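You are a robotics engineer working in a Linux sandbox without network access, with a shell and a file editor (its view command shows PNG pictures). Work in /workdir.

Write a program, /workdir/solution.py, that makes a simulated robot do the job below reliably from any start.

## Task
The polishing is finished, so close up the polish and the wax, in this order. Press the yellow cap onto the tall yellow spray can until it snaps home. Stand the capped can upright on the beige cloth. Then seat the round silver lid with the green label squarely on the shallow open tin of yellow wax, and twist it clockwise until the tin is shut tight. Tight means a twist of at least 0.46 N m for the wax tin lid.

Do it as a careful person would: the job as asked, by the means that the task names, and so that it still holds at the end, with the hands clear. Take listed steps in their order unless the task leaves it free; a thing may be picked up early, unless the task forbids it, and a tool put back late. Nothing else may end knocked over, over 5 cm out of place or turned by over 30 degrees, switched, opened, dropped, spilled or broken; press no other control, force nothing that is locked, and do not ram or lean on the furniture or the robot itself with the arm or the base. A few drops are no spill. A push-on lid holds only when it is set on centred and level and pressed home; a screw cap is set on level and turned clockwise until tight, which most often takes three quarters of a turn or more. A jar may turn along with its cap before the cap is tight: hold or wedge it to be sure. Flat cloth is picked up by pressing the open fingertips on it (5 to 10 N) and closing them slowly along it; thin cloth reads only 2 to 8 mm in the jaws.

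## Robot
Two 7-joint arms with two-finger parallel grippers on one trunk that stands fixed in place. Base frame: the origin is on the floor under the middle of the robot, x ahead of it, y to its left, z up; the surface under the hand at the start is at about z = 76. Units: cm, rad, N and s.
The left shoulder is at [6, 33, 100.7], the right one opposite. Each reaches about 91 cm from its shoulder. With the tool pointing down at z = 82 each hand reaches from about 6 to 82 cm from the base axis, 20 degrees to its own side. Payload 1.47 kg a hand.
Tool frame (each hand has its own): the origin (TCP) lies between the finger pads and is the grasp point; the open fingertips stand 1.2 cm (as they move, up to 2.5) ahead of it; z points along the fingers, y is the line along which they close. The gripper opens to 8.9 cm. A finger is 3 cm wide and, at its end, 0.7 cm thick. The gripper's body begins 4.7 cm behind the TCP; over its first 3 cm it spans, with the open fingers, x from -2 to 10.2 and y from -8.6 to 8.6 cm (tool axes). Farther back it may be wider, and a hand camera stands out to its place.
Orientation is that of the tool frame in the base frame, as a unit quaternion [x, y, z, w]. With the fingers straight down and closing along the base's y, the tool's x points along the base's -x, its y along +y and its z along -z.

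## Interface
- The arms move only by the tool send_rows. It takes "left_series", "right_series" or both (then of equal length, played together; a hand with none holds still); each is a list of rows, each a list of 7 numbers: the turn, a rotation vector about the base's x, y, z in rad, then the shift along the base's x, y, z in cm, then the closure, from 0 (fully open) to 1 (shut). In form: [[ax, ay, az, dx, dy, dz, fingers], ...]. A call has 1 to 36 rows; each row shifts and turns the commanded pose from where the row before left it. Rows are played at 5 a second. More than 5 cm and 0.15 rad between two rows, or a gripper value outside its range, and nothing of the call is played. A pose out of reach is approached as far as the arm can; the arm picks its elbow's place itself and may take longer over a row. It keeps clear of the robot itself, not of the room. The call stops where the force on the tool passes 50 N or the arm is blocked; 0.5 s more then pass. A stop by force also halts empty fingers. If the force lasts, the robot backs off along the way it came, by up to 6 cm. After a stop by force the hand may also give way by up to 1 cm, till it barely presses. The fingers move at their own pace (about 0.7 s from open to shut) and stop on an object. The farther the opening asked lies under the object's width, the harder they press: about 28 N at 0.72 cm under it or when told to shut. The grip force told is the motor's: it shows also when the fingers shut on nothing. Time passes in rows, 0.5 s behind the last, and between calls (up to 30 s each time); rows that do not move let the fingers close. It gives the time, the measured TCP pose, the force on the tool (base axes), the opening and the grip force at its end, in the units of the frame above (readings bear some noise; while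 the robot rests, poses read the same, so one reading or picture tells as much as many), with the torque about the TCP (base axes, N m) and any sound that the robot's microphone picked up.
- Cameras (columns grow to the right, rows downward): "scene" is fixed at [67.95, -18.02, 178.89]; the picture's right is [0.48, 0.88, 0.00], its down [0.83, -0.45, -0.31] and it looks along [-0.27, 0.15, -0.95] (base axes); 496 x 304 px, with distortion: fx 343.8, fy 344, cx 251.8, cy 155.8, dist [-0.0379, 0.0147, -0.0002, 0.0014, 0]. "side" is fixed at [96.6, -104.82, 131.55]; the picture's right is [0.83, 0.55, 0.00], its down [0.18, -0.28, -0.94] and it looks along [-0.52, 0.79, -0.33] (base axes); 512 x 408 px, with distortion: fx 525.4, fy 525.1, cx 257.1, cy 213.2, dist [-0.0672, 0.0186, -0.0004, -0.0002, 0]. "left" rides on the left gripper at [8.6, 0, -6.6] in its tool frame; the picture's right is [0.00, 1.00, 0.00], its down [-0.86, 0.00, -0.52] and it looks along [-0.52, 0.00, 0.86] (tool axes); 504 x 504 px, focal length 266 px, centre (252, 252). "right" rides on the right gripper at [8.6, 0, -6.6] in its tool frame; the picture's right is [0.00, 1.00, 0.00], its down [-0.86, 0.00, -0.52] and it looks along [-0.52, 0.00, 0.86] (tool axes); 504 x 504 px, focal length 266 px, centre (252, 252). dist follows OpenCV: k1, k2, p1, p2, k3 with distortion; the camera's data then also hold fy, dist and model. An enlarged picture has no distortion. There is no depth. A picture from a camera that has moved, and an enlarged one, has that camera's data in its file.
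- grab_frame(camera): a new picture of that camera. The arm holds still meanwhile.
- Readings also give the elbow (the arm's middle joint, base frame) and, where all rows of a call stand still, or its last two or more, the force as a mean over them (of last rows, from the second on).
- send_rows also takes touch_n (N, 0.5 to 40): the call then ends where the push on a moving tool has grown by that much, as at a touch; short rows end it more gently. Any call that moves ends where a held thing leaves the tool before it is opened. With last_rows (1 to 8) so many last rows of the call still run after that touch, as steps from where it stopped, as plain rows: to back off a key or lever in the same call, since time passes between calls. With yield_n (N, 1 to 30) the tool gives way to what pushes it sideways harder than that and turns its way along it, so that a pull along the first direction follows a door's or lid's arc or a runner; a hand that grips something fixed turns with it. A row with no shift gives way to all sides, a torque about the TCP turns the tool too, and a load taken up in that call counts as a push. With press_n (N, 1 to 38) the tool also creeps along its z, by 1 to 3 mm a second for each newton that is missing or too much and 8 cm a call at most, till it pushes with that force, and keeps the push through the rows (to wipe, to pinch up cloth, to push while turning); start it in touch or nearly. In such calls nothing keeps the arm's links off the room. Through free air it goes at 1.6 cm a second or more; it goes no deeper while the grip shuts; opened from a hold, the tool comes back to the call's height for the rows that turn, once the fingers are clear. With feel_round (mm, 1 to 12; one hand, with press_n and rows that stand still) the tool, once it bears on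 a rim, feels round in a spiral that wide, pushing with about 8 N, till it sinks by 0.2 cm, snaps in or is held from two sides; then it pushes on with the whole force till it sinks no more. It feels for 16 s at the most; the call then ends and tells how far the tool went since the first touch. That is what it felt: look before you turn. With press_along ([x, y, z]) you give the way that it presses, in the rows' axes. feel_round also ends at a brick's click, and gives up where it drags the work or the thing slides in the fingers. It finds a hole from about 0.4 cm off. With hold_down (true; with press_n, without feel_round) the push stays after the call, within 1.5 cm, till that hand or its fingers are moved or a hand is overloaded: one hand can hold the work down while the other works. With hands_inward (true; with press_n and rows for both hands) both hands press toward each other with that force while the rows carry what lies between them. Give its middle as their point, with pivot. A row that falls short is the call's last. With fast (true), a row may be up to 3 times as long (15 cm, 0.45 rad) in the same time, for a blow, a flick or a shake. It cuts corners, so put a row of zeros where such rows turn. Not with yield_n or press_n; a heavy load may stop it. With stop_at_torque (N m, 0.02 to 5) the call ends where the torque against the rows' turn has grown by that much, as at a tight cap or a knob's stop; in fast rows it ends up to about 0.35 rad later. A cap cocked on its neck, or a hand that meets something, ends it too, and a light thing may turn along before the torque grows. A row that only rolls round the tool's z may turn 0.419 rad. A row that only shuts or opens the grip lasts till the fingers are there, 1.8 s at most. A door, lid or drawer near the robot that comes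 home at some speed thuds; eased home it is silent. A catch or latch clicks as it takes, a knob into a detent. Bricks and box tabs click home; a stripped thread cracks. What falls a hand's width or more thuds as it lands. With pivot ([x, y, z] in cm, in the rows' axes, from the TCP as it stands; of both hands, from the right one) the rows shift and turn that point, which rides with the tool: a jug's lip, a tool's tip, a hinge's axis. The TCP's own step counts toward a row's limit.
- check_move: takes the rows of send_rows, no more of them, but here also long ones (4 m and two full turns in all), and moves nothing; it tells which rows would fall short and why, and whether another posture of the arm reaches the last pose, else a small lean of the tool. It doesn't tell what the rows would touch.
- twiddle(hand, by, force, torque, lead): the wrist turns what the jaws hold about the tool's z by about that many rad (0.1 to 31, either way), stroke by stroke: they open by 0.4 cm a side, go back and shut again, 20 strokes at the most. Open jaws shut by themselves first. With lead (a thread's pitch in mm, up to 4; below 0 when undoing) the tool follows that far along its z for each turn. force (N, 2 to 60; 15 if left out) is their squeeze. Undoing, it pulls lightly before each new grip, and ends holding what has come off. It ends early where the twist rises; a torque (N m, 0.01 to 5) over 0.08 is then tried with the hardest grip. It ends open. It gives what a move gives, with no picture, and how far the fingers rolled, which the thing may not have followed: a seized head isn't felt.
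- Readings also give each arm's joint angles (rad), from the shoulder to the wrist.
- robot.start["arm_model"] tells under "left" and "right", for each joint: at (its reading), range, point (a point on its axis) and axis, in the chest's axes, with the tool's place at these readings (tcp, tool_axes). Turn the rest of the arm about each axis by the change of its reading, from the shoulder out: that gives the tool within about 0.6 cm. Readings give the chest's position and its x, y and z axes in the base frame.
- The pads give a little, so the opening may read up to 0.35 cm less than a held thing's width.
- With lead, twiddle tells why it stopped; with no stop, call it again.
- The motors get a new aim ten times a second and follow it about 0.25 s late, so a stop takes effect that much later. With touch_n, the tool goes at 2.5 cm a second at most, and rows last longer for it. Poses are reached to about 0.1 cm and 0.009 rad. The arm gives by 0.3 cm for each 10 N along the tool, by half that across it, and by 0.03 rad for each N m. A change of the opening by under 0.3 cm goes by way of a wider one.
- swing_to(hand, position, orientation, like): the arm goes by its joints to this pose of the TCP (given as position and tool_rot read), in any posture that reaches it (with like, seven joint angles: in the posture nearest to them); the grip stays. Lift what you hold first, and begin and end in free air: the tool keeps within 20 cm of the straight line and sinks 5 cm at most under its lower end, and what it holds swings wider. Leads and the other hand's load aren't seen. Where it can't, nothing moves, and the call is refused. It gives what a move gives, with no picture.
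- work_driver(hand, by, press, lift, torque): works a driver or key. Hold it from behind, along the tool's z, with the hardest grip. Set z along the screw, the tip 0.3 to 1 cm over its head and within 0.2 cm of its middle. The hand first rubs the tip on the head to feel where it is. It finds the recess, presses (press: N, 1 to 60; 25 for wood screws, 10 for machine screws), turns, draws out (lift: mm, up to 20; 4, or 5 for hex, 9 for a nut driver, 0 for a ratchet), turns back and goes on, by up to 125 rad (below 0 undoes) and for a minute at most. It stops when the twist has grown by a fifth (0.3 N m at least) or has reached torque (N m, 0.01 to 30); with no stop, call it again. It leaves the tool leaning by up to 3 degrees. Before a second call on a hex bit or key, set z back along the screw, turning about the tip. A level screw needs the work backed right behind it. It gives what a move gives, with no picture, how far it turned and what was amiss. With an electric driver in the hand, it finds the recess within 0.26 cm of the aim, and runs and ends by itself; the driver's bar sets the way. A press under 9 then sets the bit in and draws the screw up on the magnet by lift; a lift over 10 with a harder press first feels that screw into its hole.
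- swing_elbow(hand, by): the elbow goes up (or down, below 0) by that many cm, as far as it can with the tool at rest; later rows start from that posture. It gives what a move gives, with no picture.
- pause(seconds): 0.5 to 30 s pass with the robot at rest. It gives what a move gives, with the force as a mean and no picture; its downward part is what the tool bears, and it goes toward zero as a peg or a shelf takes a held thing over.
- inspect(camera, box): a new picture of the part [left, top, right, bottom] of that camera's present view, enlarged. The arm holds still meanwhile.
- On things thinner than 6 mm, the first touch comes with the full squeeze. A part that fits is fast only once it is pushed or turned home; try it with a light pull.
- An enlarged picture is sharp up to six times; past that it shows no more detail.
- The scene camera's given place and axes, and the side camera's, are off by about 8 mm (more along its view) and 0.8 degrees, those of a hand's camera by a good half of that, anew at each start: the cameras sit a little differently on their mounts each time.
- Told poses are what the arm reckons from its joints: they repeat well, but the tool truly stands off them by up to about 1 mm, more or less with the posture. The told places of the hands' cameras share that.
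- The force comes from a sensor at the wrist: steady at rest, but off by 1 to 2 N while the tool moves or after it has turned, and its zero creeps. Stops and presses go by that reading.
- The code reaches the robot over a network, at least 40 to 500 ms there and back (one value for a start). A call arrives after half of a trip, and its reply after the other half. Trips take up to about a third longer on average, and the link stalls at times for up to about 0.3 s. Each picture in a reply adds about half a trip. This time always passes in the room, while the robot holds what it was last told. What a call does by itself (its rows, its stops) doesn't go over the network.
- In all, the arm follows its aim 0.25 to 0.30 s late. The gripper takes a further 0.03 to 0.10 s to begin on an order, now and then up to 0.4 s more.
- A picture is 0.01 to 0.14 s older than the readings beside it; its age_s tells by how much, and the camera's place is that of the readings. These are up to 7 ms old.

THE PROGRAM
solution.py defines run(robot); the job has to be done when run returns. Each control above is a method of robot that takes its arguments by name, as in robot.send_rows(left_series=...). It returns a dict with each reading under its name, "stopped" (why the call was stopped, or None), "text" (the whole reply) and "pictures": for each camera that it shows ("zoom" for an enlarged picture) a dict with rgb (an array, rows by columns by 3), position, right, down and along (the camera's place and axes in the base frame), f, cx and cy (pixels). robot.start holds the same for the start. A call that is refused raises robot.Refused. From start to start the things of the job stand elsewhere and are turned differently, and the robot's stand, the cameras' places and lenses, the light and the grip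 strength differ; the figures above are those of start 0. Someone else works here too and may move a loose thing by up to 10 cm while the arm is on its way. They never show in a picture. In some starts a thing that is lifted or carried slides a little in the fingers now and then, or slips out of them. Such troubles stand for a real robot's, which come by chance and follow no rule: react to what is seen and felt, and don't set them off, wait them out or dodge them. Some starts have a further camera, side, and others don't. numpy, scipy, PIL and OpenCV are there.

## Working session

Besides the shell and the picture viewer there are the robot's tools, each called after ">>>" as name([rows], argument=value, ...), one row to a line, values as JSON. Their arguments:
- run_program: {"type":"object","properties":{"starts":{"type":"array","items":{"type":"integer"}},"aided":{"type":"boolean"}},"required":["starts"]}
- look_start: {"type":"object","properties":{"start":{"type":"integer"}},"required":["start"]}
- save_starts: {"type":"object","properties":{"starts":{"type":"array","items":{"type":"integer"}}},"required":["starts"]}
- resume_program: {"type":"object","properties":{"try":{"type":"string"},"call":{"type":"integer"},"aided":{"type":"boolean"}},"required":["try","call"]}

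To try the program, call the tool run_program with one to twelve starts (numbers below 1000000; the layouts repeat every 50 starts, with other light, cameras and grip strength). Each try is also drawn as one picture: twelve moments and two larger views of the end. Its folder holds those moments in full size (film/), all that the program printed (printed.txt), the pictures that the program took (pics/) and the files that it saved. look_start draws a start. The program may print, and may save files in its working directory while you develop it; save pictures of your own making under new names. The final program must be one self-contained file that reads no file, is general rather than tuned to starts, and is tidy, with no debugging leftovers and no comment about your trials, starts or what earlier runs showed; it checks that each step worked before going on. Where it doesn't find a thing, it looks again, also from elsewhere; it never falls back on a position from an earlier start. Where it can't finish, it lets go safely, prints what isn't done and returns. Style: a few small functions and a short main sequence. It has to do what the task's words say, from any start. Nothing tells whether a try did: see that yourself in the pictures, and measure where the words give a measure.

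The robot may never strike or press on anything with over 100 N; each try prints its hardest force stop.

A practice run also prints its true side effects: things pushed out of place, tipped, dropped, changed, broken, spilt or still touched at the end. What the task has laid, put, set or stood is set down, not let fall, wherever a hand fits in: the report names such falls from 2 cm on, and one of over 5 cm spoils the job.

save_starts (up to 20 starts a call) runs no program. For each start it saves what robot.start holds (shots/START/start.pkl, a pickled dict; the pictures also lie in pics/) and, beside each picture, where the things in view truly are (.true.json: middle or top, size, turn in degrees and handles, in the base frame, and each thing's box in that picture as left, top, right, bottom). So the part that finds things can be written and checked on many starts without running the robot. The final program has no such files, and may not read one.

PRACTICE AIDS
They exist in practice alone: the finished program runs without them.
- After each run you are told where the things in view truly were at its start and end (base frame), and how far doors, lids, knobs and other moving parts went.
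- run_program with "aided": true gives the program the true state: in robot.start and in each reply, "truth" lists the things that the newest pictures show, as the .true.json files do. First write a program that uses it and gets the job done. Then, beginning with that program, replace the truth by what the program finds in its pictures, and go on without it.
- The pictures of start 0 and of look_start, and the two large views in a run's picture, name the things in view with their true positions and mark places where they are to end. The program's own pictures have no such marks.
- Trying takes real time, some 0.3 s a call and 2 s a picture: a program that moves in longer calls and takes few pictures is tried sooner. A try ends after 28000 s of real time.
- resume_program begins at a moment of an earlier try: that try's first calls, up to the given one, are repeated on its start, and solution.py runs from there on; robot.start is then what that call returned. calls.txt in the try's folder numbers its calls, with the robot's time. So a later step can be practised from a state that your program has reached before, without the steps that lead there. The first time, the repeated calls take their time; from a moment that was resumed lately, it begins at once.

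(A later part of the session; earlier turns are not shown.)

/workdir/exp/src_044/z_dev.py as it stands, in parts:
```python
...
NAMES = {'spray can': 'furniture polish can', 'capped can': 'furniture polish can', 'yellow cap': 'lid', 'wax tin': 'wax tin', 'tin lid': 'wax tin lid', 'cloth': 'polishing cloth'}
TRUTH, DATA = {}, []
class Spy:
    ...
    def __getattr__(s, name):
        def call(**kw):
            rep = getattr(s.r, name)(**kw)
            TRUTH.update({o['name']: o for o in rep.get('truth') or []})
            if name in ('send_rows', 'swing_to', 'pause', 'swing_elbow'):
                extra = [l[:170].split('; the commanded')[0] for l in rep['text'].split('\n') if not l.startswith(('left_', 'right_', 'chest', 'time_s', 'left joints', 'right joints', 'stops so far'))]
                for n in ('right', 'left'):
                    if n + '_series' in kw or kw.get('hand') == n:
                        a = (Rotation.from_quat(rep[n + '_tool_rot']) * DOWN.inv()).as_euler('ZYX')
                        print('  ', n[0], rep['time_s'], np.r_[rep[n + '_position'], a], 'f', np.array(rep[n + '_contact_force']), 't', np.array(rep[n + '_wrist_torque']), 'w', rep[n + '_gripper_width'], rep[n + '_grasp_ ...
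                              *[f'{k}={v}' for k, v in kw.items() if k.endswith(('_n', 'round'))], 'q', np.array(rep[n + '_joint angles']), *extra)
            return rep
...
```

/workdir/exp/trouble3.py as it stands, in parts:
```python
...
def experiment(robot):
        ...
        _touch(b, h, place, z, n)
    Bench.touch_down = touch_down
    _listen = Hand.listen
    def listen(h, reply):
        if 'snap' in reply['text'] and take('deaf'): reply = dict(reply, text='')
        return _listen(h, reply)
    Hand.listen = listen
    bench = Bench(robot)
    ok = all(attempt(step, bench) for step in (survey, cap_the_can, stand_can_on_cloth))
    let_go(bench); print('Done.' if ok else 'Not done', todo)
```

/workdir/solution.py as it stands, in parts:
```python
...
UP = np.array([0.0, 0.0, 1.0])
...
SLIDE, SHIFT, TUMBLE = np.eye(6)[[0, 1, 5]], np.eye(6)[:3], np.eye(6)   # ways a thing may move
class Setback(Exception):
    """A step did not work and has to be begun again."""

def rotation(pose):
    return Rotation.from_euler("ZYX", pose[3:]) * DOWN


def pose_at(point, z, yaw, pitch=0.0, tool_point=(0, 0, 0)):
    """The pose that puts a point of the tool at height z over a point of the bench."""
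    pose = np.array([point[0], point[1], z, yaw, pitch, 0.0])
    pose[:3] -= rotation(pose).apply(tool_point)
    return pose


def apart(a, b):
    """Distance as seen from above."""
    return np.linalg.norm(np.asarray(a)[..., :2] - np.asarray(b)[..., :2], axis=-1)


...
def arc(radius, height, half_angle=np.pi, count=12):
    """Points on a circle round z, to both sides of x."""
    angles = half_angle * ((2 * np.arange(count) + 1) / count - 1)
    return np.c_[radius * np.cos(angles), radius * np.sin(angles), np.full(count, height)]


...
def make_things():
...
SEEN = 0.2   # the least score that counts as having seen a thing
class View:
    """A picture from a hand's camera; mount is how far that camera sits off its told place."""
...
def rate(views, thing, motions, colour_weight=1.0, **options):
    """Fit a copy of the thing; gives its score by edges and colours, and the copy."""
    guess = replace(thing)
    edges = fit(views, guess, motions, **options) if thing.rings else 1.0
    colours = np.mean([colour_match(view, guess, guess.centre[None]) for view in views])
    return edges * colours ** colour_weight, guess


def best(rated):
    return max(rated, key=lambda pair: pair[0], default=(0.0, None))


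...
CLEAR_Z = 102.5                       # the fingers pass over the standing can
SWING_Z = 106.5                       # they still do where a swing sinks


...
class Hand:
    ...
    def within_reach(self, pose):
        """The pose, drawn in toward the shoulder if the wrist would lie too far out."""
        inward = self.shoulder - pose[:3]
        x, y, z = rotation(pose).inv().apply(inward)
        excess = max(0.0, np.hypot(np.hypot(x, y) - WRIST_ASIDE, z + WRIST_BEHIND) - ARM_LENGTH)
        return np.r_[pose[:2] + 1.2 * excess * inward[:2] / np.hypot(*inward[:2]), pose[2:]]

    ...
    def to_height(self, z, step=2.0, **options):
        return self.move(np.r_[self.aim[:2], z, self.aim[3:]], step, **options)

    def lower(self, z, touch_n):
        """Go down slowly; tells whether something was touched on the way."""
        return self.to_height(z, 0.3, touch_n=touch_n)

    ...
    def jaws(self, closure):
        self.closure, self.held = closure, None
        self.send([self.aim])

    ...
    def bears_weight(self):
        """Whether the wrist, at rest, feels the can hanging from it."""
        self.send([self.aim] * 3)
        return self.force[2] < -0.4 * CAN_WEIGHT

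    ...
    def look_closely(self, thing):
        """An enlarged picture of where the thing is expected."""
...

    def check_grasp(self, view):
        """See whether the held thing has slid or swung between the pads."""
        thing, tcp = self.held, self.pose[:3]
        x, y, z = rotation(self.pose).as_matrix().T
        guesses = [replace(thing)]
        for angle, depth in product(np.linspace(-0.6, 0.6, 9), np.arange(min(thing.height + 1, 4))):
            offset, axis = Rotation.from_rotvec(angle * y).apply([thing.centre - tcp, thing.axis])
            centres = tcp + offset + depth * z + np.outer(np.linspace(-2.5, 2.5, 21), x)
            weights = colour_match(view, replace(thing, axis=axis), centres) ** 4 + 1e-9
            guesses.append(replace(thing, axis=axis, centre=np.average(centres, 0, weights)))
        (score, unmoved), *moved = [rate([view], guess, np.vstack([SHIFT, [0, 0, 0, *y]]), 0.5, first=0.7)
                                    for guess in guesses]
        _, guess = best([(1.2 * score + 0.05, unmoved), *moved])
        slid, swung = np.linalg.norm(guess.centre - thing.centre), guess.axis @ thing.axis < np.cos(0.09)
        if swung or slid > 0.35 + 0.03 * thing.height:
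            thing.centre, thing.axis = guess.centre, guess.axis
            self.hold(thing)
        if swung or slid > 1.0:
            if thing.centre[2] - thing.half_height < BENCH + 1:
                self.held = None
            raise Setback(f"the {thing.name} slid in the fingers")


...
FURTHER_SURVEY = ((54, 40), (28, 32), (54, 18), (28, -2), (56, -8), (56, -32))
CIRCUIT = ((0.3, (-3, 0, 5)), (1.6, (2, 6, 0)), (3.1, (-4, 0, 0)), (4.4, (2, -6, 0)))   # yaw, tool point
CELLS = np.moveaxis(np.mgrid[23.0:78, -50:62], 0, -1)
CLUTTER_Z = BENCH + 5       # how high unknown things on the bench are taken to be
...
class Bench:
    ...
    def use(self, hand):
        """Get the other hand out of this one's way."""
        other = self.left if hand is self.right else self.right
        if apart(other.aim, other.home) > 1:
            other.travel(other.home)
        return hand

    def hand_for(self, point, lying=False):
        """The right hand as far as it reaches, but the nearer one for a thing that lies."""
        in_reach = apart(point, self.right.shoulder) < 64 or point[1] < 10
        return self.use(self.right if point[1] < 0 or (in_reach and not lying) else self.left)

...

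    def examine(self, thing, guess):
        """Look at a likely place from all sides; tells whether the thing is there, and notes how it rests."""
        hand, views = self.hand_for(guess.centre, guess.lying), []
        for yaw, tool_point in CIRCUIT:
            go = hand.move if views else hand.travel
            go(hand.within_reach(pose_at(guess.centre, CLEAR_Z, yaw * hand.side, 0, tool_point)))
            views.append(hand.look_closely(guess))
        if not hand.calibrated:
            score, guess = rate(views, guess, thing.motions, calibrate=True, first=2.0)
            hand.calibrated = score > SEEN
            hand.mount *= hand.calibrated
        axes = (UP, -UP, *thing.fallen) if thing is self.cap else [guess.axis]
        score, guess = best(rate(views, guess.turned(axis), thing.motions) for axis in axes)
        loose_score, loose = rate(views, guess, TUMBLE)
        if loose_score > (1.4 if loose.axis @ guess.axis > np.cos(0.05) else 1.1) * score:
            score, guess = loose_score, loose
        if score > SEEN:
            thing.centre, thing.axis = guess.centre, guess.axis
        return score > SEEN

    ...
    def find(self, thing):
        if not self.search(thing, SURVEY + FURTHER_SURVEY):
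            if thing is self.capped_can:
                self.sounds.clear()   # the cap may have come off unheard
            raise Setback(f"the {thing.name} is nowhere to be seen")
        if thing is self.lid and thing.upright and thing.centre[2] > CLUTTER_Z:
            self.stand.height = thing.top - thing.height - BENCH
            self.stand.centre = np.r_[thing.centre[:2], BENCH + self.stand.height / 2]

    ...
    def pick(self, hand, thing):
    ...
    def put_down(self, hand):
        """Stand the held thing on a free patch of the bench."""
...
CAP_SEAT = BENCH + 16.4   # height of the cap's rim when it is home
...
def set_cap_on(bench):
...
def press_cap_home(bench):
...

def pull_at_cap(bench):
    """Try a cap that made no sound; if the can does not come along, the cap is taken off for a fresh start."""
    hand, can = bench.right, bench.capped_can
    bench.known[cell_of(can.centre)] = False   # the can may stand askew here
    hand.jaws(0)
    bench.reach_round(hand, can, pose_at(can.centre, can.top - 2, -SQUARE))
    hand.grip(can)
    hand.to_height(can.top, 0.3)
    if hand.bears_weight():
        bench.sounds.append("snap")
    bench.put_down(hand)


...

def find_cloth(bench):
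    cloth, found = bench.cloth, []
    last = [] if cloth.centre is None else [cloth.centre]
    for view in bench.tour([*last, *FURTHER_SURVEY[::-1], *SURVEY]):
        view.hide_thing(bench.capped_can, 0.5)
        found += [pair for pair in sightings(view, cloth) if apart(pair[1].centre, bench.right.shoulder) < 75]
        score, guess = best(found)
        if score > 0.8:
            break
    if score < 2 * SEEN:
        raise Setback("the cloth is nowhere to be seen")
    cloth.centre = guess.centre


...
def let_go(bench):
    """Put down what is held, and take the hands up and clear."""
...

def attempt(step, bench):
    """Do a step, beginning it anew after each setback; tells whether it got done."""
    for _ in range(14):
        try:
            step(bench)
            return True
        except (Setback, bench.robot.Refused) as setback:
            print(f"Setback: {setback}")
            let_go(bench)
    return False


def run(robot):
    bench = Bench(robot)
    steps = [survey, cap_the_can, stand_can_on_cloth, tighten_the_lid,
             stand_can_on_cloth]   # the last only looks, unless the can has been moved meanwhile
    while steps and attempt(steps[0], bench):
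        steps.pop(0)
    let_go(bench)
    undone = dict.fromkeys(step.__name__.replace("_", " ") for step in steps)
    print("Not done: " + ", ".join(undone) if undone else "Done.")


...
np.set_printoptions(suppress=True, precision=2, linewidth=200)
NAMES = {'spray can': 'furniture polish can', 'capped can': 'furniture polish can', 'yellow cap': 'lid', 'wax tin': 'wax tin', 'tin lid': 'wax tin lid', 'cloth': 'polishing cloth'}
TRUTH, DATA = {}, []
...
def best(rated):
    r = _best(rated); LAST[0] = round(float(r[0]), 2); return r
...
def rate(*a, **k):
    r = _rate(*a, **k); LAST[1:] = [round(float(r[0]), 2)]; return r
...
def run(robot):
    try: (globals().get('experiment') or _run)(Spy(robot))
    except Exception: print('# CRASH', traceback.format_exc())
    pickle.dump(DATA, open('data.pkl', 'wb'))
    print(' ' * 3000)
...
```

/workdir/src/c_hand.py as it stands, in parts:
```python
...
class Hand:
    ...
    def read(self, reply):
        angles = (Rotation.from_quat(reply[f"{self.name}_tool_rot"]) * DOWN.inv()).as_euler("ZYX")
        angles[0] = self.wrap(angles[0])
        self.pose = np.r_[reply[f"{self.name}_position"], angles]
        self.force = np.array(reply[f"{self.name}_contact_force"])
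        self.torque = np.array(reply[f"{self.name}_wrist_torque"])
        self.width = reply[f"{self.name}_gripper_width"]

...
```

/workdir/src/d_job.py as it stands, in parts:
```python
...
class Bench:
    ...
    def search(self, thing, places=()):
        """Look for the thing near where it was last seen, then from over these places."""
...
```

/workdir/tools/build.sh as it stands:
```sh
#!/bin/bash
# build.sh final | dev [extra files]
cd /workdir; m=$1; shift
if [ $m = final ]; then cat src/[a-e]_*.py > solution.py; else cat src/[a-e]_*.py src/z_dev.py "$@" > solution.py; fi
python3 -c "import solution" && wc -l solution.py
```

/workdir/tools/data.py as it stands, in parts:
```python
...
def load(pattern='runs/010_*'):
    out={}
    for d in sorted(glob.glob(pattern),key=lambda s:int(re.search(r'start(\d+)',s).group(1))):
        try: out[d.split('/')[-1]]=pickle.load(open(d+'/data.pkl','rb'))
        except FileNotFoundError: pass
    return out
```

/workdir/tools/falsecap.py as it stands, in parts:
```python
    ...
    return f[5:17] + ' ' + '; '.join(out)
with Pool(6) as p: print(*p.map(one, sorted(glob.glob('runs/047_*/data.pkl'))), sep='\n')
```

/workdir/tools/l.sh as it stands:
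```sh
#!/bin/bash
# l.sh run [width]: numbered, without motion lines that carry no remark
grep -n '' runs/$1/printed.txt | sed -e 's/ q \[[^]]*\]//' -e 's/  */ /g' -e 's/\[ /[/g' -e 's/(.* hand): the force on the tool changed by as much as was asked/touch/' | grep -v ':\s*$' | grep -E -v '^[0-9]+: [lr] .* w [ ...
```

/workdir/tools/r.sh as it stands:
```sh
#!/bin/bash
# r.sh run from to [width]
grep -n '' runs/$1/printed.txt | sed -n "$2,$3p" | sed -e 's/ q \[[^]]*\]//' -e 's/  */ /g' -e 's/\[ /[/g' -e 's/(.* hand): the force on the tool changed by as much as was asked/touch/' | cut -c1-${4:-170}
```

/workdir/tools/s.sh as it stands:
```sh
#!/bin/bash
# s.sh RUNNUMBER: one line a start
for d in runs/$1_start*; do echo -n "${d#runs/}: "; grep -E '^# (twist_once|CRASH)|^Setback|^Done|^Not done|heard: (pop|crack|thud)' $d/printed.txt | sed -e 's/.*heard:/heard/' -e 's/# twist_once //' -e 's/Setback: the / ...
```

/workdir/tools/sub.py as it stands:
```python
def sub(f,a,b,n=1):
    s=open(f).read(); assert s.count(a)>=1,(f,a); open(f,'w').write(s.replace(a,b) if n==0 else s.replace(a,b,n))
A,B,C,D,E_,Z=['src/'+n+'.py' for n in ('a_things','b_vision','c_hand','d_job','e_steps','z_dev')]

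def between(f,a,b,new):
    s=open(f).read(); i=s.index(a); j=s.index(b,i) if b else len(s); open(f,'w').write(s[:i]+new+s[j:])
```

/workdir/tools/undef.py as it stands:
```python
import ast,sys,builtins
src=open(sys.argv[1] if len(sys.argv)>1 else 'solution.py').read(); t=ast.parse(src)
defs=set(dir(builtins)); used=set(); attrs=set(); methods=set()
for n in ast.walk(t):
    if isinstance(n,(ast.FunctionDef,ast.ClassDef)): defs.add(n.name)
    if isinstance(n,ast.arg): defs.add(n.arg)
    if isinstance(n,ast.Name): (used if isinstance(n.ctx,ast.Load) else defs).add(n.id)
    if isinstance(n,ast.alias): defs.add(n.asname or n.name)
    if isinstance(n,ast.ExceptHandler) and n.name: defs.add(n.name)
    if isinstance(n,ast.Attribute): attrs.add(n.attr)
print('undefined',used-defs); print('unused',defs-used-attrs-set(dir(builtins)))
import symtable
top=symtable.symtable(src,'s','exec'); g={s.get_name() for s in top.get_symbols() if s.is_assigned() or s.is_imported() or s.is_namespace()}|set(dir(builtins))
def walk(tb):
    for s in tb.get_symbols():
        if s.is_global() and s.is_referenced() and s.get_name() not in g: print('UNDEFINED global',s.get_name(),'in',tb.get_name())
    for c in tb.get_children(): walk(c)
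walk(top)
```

```bash
cd /workdir && n=$(grep -n "FORCED dropped" runs/049_start48/printed.txt | cut -d: -f1); bash tools/l.sh 049_start48 175 | awk -F: -v n=$n '$1>n' | head -26; for s in 39 45; do n=$(grep -n "not on the can" runs/049_start$s/printed.txt | cut -d: -f1); bash tools/r.sh 049_start$s $((n-2)) $n 130;  t=$(sed -n "$((n-2))p" runs/049_start$s/printed.txt | awk '{print $2}'); grep " $t s" runs/049_start$s/calls.txt; done; python3 - <<'E'
import pickle, re
from PIL import Image
im = Image.new('RGB', (1500, 600))
for r, s in enumerate((39, 45)):
    D = pickle.load(open(f'runs/049_start{s}/data.pkl', 'rb'))
    t = open(f'runs/049_start{s}/printed.txt').read(); t0 = t.index('FORCED')
    p = int(re.search(r'spot p(\d+) False', t[t0:])[1]); q = int(re.search(r'examine p(\d+) False \S+ \S+ spray can \[.*85.75', t[t0:])[1])
    for c, i in enumerate((p, q-3, q-2, q-1, q)): im.paste(Image.fromarray(D[i]['pic']['rgb']).resize((300, 300)), (300*c, 300*r))
im.save('/tmp/c.png')
E
```

```text
97:# examine p39 False [0.09, 0.19] capped can [40. 6.84 78.85] tilt 90.0 [-0.99 0.13 0. ] ERR [5. -15.26 -6.85] true tilt 0
105:# examine p44 True [0.64, 0.65] spray can [34.95 22.08 85.75] tilt 0.0 ERR [-0.05 -0.02 0.05] true tilt 0
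112:# examine p49 True [0.41, 0.51] yellow cap [31.89 7.95 78.72] tilt 87.0 [-1. -0.01 0.05] ERR [-0.21 -0.05 -0.18] true tilt 90
119:# spot p50 True [0.41, 0.5] yellow cap [31.92 7.95 78.72] tilt 87.0 [-1. -0.01 0.05] ERR [-0.18 -0.05 -0.18] true tilt 90
123:# free_spot [30. 5.]
128:# check_grasp p51 0.53 [2.62 2.19 0.87] yellow cap [32.7 3.5 86.79] tilt 51.4 [0.68 -0.39 0.62] ERR [0.1 -0.1 -0.01] true tilt 50
129:Setback: the yellow cap slid in the fingers
130:# free_spot [30. 5.]
133:# check_grasp p52 0.71 [2.62 2.19 0.87] yellow cap [29.95 4.98 82. ] tilt 90.0 [0.87 -0.5 -0. ] ERR [0.15 -0.02 -0.1 ] true tilt 92
135: l 350.8 [26.97 6.66 79.38 2.62 0.51 -0. ] f [0. 0.6 1. ] t [-0.01 0. 0.02] w 5.62 28.3 touch_n=5 stopped in row 13 touch
148:# examine p57 True [0.63, 0.63] spray can [34.98 22.09 85.75] tilt 0.0 ERR [-0.02 -0.01 0.05] true tilt 0
155:# examine p62 True [0.38, 0.52] yellow cap [29.72 5.03 78.85] tilt 90.0 [0.87 -0.5 0. ] ERR [0.02 -0.07 0.05] true tilt 90
162:# spot p63 True [0.38, 0.75] yellow cap [29.81 4.98 78.85] tilt 90.0 [0.87 -0.5 0. ] ERR [0.11 -0.12 0.05] true tilt 90
166:# free_spot [30. 5.]
169:# check_grasp p64 0.81 [0.03 -0.08 0.94] yellow cap [29.89 4.98 83.81] tilt 90.0 [-0. -1. -0.] ERR [-0.01 -0.12 0.01] true tilt 90
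171:# check_grasp p65 0.9 [0.03 -0.08 0.94] yellow cap [30.02 4.99 81.89] tilt 89.9 [-0.91 -0.4 0. ] ERR [-0.28 -0.11 -0.11] true tilt 89
173: l 451.0 [30.06 4.97 78.64 0.42 0.34 0. ] f [-0.1 0.2 0.8] t [0. 0.01 0. ] w 5.54 27.0 touch_n=5 stopped in row 13 touch
182:# examine p70 True [0.33, 0.5] yellow cap [30.01 5.02 78.65] tilt 87.1 [-0.92 -0.4 0.05] ERR [-0.19 -0.08 -0.15] true tilt 90
189:# spot p71 True [0.33, 0.58] yellow cap [30.01 5.02 78.65] tilt 87.1 [-0.92 -0.39 0.05] ERR [-0.19 -0.08 -0.15] true tilt 90
193:# free_spot [30. 5.]
198:# check_grasp p72 1.1 [-0.09 -0.56 0.96] yellow cap [29.6 5.26 85.29] tilt 6.2 ERR [0.2 -0.14 0.19] true tilt 8
199:Setback: the yellow cap slid in the fingers
200:# free_spot [30. 5.]
205:# check_grasp p73 1.12 [-0.09 -0.56 0.96] yellow cap [30.07 5.02 85.26] tilt 3.7 ERR [0.17 -0.08 0.16] true tilt 5
207: l 540.8 [30.6 4.79 78.87 2.83 1.23 0. ] f [-0.4 0. 1.1] t [-0.02 -0.01 0. ] w 5.54 27.7 touch_n=5 stopped in row 24 touch
220:# examine p78 True [0.64, 0.65] spray can [34.97 22.09 85.75] tilt 0.0 ERR [-0.03 -0.01 0.05] true tilt 0
56: r 122.9 [39.55 2.1 102.54 -1.57 -0. 0. ] f [-0.1 -0.2 0. ] t [0.02 -0.02 0.01] w 8.88 0.0 touch_n=8
57:# spot p27 False [0.17, 0.04] capped can [39.6 2.13 86.8 ] tilt 0.0 ERR [0.1 -0.07 1.1 ] true tilt 0
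58:Setback: the cap is not on the can
73 122.9 s send_rows
74 122.9 s grab_frame
82: r 194.6 [36.9 20.9 102.44 -1.57 -0. -0. ] f [-0.2 0.2 -0.7] t [-0.03 -0.03 -0.01] w 8.89 0.1 touch_n=8
83:# spot p35 False [0.15, 0.1] capped can [36.89 20.99 86.8 ] tilt 0.0 ERR [0.09 -0.01 1.1 ] true tilt 0
84:Setback: the cap is not on the can
102 194.6 s send_rows
```

View /tmp/c.png

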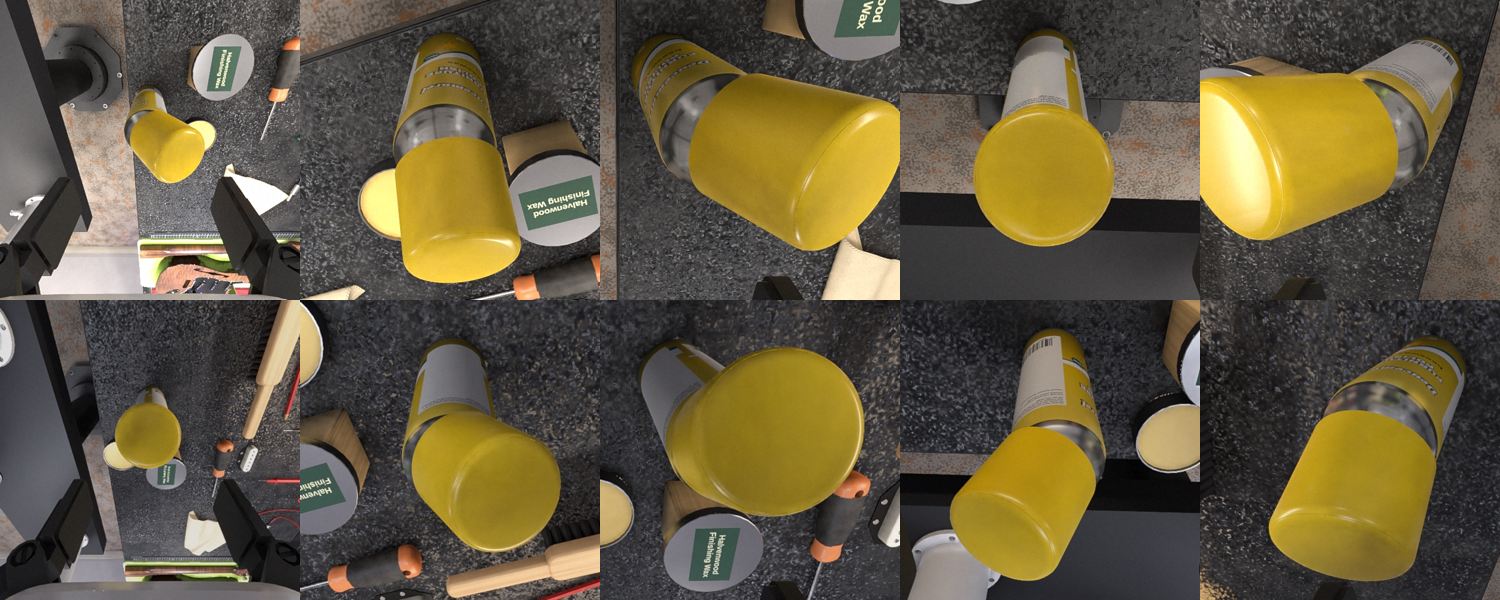

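```bash
cd /workdir && cat > /tmp/e.py <<'E'
import sys; sys.path.insert(0,'tools')
from sub import *
sub(A, '''def rotation(pose):''', '''class Lost(Setback):
    """A thing was not seen from anywhere."""


def rotation(pose):''')
sub(D, 'raise Setback(f"the {thing.name} is nowhere', 'raise Lost(f"the {thing.name} is nowhere')
sub(E_, 'raise Setback("the cloth is nowhere', 'raise Lost("the cloth is nowhere')
between(D, "    def examine(", "        if not hand.calibrated:", '''    def examine(self, thing, guess):
        """Look at a likely place from all sides; tells whether the thing is there, and notes how it rests."""
        hand = self.hand_for(guess.centre, guess.lying)
        views = hand.look_round(guess)
''')
circuit = "CIRCUIT = ((0.3, (-3, 0, 5)), (1.6, (2, 6, 0)), (3.1, (-4, 0, 0)), (4.4, (2, -6, 0)))   # yaw, tool point\n"
sub(D, circuit, "")
sub(C, "# they still do where a swing sinks\n", "# they still do where a swing sinks\n" + circuit)
sub(C, "    def check_grasp(", '''    def look_round(self, thing):
        """Enlarged pictures of the thing from four sides."""
        views = []
        for yaw, tool_point in CIRCUIT:
            go = self.move if views else self.travel
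            go(self.within_reach(pose_at(thing.centre, CLEAR_Z, yaw * self.side, 0, tool_point)))
            views.append(self.look_closely(thing))
        return views

    def check_grasp(''')
between(E_, "def pull_at_cap(", "def find_cloth(", '''def cap_on_can(views, cap, can):
    """The best rated guess at how the cap sits on the can, straight or cocked."""
    neck = np.r_[can.centre[:2], CAP_SEAT - 1.4]
    return best(rate(views, replace(cap, axis=axis, centre=neck + 4.4 * axis), TUMBLE)
                for axis in (UP, *arc(np.sin(0.4), np.cos(0.4))))


def pull_at_cap(bench):
    """Try a cap that made no sound; if the can does not come along, the cap is taken off for a fresh start."""
    hand, can, cap = bench.use(bench.right), bench.capped_can, bench.cap
    score, guess = cap_on_can(hand.look_round(can), cap, can)
    if score < SEEN:
        return
    cap.centre, cap.axis = guess.centre, guess.axis
    bench.pick(hand, cap)
    hand.to_height(hand.aim[2] + 1.2, 0.3)
    if hand.bears_weight():
        bench.sounds.append("snap")
        hand.lower(hand.aim[2] - 2, 5)
        hand.jaws(0)
    else:
        bench.put_down(hand)


def cap_the_can(bench):
    can = bench.capped_can
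    bench.cloth.centre = None    # the can is stood on the cloth after this, wherever it is now
    if can.centre is not None:   # the cap may be on it already
        if bench.search(can):
            press_cap_home(bench)
        if not bench.capped:
            pull_at_cap(bench)
    if not bench.capped:
        can.centre = None
        set_cap_on(bench)
        press_cap_home(bench)
    if not bench.capped:
        raise Setback("the cap did not snap home")


''')
between(E_, "def attempt(", "def run(", '''def attempt(step, bench):
    """Do a step, beginning it anew after each setback; tells whether it got done."""
    patience = 12
    while patience > 0:
        try:
            step(bench)
            return True
        except (Setback, bench.robot.Refused) as setback:
            print(f"Setback: {setback}")
            patience -= 4 if isinstance(setback, Lost) else 1
            let_go(bench)
    return False


''')
E
python3 /tmp/e.py; bash tools/build.sh final; python3 tools/undef.py; awk 'length>120' solution.py
cat > tools/cocked.py <<'E'
import sys, glob, pickle; sys.path.insert(0, '.')
from solution import *
from multiprocessing import Pool
np.set_printoptions(precision=2, suppress=True)
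def one(f):
    D = pickle.load(open(f, 'rb'))[:70]; can, capped, cap, tin, lid, cloth = make_things(); out = []
    for i, d in enumerate(D[:-4]):
        T = D[i + 4]['truth']
        if d['tag'] != 'tour' or D[i + 1]['tag'] != 'examine' or 'furniture polish can' not in T or len(out) > 2: continue
        c = np.array(T['furniture polish can']['centre'])
        if apart(D[i + 3]['pose'], c) > 4.6: continue
        on = apart(T['lid']['centre'], c) < 2.5 if 'lid' in T else False
        vs = [View(e['pic'], e['mount']) for e in D[i + 1:i + 5]]
        s, g = cap_on_can(vs, cap, replace(capped, centre=c))
        out.append(f"ON {s:.2f} err {g.centre - T['lid']['centre']} tilt {np.degrees(np.arccos(g.axis[2])):.0f}/{T['lid']['tilt']}" if on else f"off {s:.2f}")
    return f[5:17] + ' ' + '; '.join(out)
with Pool(6) as p: print(*p.map(one, ['runs/049_start39/data.pkl', 'runs/049_start45/data.pkl'] + sorted(glob.glob('runs/047_*/data.pkl'))[:8]), sep='\n')
E
timeout 400 python3 tools/cocked.py
```

```text
1171 solution.py
undefined set()
unused {'__init__', '_'}
UNDEFINED global self in top
049_start39/ off 0.01; ON 0.37 err [ 0.04 -0.01  0.27] tilt 30/27; ON 0.45 err [0.05 0.   0.22] tilt 27/27
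049_start45/ off 0.02; ON 0.68 err [-0.01  0.08 -0.11] tilt 24/24; ON 0.75 err [ 0.01  0.07 -0.11] tilt 24/24
047_start103 off 0.02; off 0.01; ON 0.53 err [ 0.05 -0.   -0.14] tilt 2/0
047_start105 off 0.01; off 0.01; off 0.01
047_start107 off 0.02; off 0.01; ON 0.58 err [ 0.07 -0.07 -0.11] tilt 0/0
047_start108 off 0.02; ON 0.58 err [-0.02 -0.03 -0.02] tilt 1/0; ON 0.75 err [-0.06 -0.09  0.02] tilt 2/1
047_start110 off 0.02; off 0.01; off 0.01
047_start118 off 0.01; off 0.01; ON 0.53 err [ 0.02 -0.05 -0.04] tilt 1/0
047_start42/ off 0.03; off 0.01; ON 0.51 err [ 0.02 -0.07 -0.22] tilt 1/0
047_start43/ off 0.01; off 0.01; ON 0.56 err [-0.01 -0.03  0.01] tilt 1/0
```

```bash
cd /workdir && python3 - <<'E'
import sys; sys.path.insert(0,'tools')
from sub import *
sub(E_, "        if bench.search(can):\n", "        if bench.search(can) and can.upright:\n")
sub(Z, "            rep = getattr(s.r, name)(**kw)\n", "            s.t += 1; assert s.t < LIMIT[0], 'call limit'\n            rep = getattr(s.r, name)(**kw)\n")
sub(Z, "TRUTH, DATA = {}, []", "TRUTH, DATA, LIMIT = {}, [], [650]")
s=open('exp/trouble3.py').read()
s=s.replace(s.split('\n')[0], "CASES = {39.5: ['cocked'], 45.3: ['cocked2'], 43.6: ['deaf'], 36.3: ['caphigh']}; LIMIT[0] = 300").replace("(survey, cap_the_can, stand_can_on_cloth)", "(survey, cap_the_can)")
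open('exp/trouble4.py','w').write(s)
E
bash tools/build.sh dev exp/trouble4.py
```

```text
1297 solution.py
```

>>> run_program(starts=[39,45,40,41], aided=true)

```text
start 39: the program ran to its end; ended at 326 s after 175 calls; force stops 0; side effects: none; picture: runs/050_start39/film.png
truly, at the start (base frame, cm): furniture polish can middle [39.5, 2.2, 85.7], turned -130.0 degrees; polishing cloth middle [66.6, -27.0, 76.8], its own corners [[60.5, -14.0, 76.1], [68.4, -29.1, 76.1], [70.8, -39.9, 76.1], [80.4, -25.9, 76.1]], 70% lying open; wax tin middle [49.9, -5.5, 77.1], turned -9.0 degrees; wax tin lid middle [50.0, 8.0, 83.5], turned -90.0 degrees; lid middle [46.0, -20.0, 78.6], turned -90.0 degrees; maple test block middle [50.0, 8.0, 79.5], turned -90.0 degrees
truly, at the end (base frame, cm): furniture polish can middle [39.5, 2.2, 85.7], turned -130.0 degrees; polishing cloth middle [66.6, -27.0, 76.8], its own corners [[60.5, -14.0, 76.1], [68.4, -29.1, 76.1], [70.8, -39.9, 76.1], [80.4, -25.9, 76.1]], 70% lying open; wax tin middle [49.9, -5.5, 77.1], turned -9.0 degrees; lid middle [39.5, 2.2, 95.0], turned -176.0 degrees

start 45: the program ran to its end; ended at 220 s after 113 calls; force stops 0; side effects: none; picture: runs/050_start45/film.png
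truly, at the start (base frame, cm): furniture polish can middle [45.3, 33.5, 85.7], turned 8.0 degrees; polishing cloth middle [56.6, -27.0, 76.8], its own corners [[50.5, -14.0, 76.1], [58.4, -29.1, 76.1], [60.8, -39.9, 76.1], [70.4, -25.9, 76.1]], 70% lying open; wax tin middle [29.8, 8.6, 77.1], turned -47.0 degrees; lid middle [36.0, -20.0, 78.6], turned -90.0 degrees; wax tin lid middle [40.0, 8.0, 83.5], turned -90.0 degrees; maple test block middle [40.0, 8.0, 79.5], turned -90.0 degrees; cross screwdriver middle [54.5, 2.0, 77.5], turned -86.0 degrees; penlight battery middle [64.0, -6.5, 78.5], turned -90.0 degrees; spare pickup middle [60.5, 7.0, 76.8], turned -90.0 degrees
truly, at the end (base frame, cm): furniture polish can middle [37.1, 21.0, 85.7], turned 8.0 degrees; polishing cloth middle [56.6, -27.0, 76.8], its own corners [[50.5, -14.0, 76.1], [58.4, -29.1, 76.1], [60.8, -39.9, 76.1], [70.4, -25.9, 76.1]], 70% lying open; wax tin middle [29.8, 8.6, 77.1], turned -47.0 degrees; lid middle [37.1, 21.0, 95.0], turned -87.0 degrees; guitar neck middle [58.9, -50.7, 78.7], turned -90.0 degrees; bench brush middle [56.8, 26.9, 78.3], turned -90.0 degrees
truly, parts that move: tools drawer slides from 0 (shut) to 400 (open) mm: 0 at the start, 0 to 0 on the way, 0 at the end

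start 40: the program ran to its end; ended at 285 s after 157 calls; force stops 0; side effects: none; picture: runs/050_start40/film.png
truly, at the start (base frame, cm): furniture polish can middle [43.6, 42.7, 85.7], turned 57.0 degrees; polishing cloth middle [61.6, -27.0, 76.8], its own corners [[55.6, -14.0, 76.1], [63.4, -29.1, 76.1], [65.9, -39.9, 76.1], [75.4, -25.9, 76.1]], 70% lying open; wax tin middle [37.0, -9.2, 77.1], turned 53.0 degrees; wax tin lid middle [45.0, 8.0, 83.5], turned -90.0 degrees; lid middle [41.0, -20.0, 78.6], turned -90.0 degrees; maple test block middle [45.0, 8.0, 79.5], turned -90.0 degrees
truly, at the end (base frame, cm): furniture polish can middle [37.1, 21.0, 85.7], turned 57.0 degrees; polishing cloth middle [61.6, -27.0, 76.8], its own corners [[55.6, -14.0, 76.1], [63.4, -29.1, 76.1], [65.9, -39.9, 76.1], [75.4, -25.9, 76.1]], 70% lying open; wax tin middle [37.0, -9.2, 77.1], turned 53.0 degrees; lid middle [37.1, 21.0, 95.1], turned -90.0 degrees

start 41: the program ran to its end; ended at 234 s after 127 calls; force stops 0; side effects: none; picture: runs/050_start41/film.png
truly, at the start (base frame, cm): furniture polish can middle [36.3, 43.5, 85.7], turned 57.0 degrees; polishing cloth middle [56.6, -22.0, 76.8], its own corners [[50.5, -9.0, 76.1], [58.4, -24.1, 76.1], [60.9, -34.9, 76.1], [70.4, -20.9, 76.1]], 70% lying open; wax tin middle [29.4, -3.7, 77.1], turned -102.0 degrees; wax tin lid middle [40.0, 13.0, 83.5], turned -90.0 degrees; lid middle [36.0, -15.0, 78.6], turned -90.0 degrees; maple test block middle [40.0, 13.0, 79.5], turned -90.0 degrees; bench brush middle [56.8, 31.9, 78.3], turned -90.0 degrees
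truly, at the end (base frame, cm): furniture polish can middle [33.1, 23.1, 85.7], turned 57.0 degrees; polishing cloth middle [56.6, -22.0, 76.8], its own corners [[50.5, -9.0, 76.1], [58.4, -24.1, 76.1], [60.9, -34.9, 76.1], [70.4, -20.9, 76.1]], 70% lying open; wax tin middle [29.4, -3.7, 77.1], turned -102.0 degrees; lid middle [33.1, 23.1, 95.0], turned -90.0 degrees; guitar neck middle [58.9, -45.7, 78.7], turned -90.0 degrees; bench brush middle [56.8, 31.9, 78.3], turned -90.0 degrees
```

```bash
cd /workdir; bash tools/s.sh 050 700
```

```text
050_start39: Setback: FORCED cocked;!cap is not on the can;Done. [];
050_start40: Setback: FORCED deaf;!cap did not snap home;Done. [];
050_start41: Setback: FORCED caphigh;!yellow cap slipped out of the fingers;Done. [];
050_start45: Setback: FORCED cocked2;Done. [];
```

```bash
cd /workdir && bash tools/build.sh dev
```

```text
1238 solution.py
```

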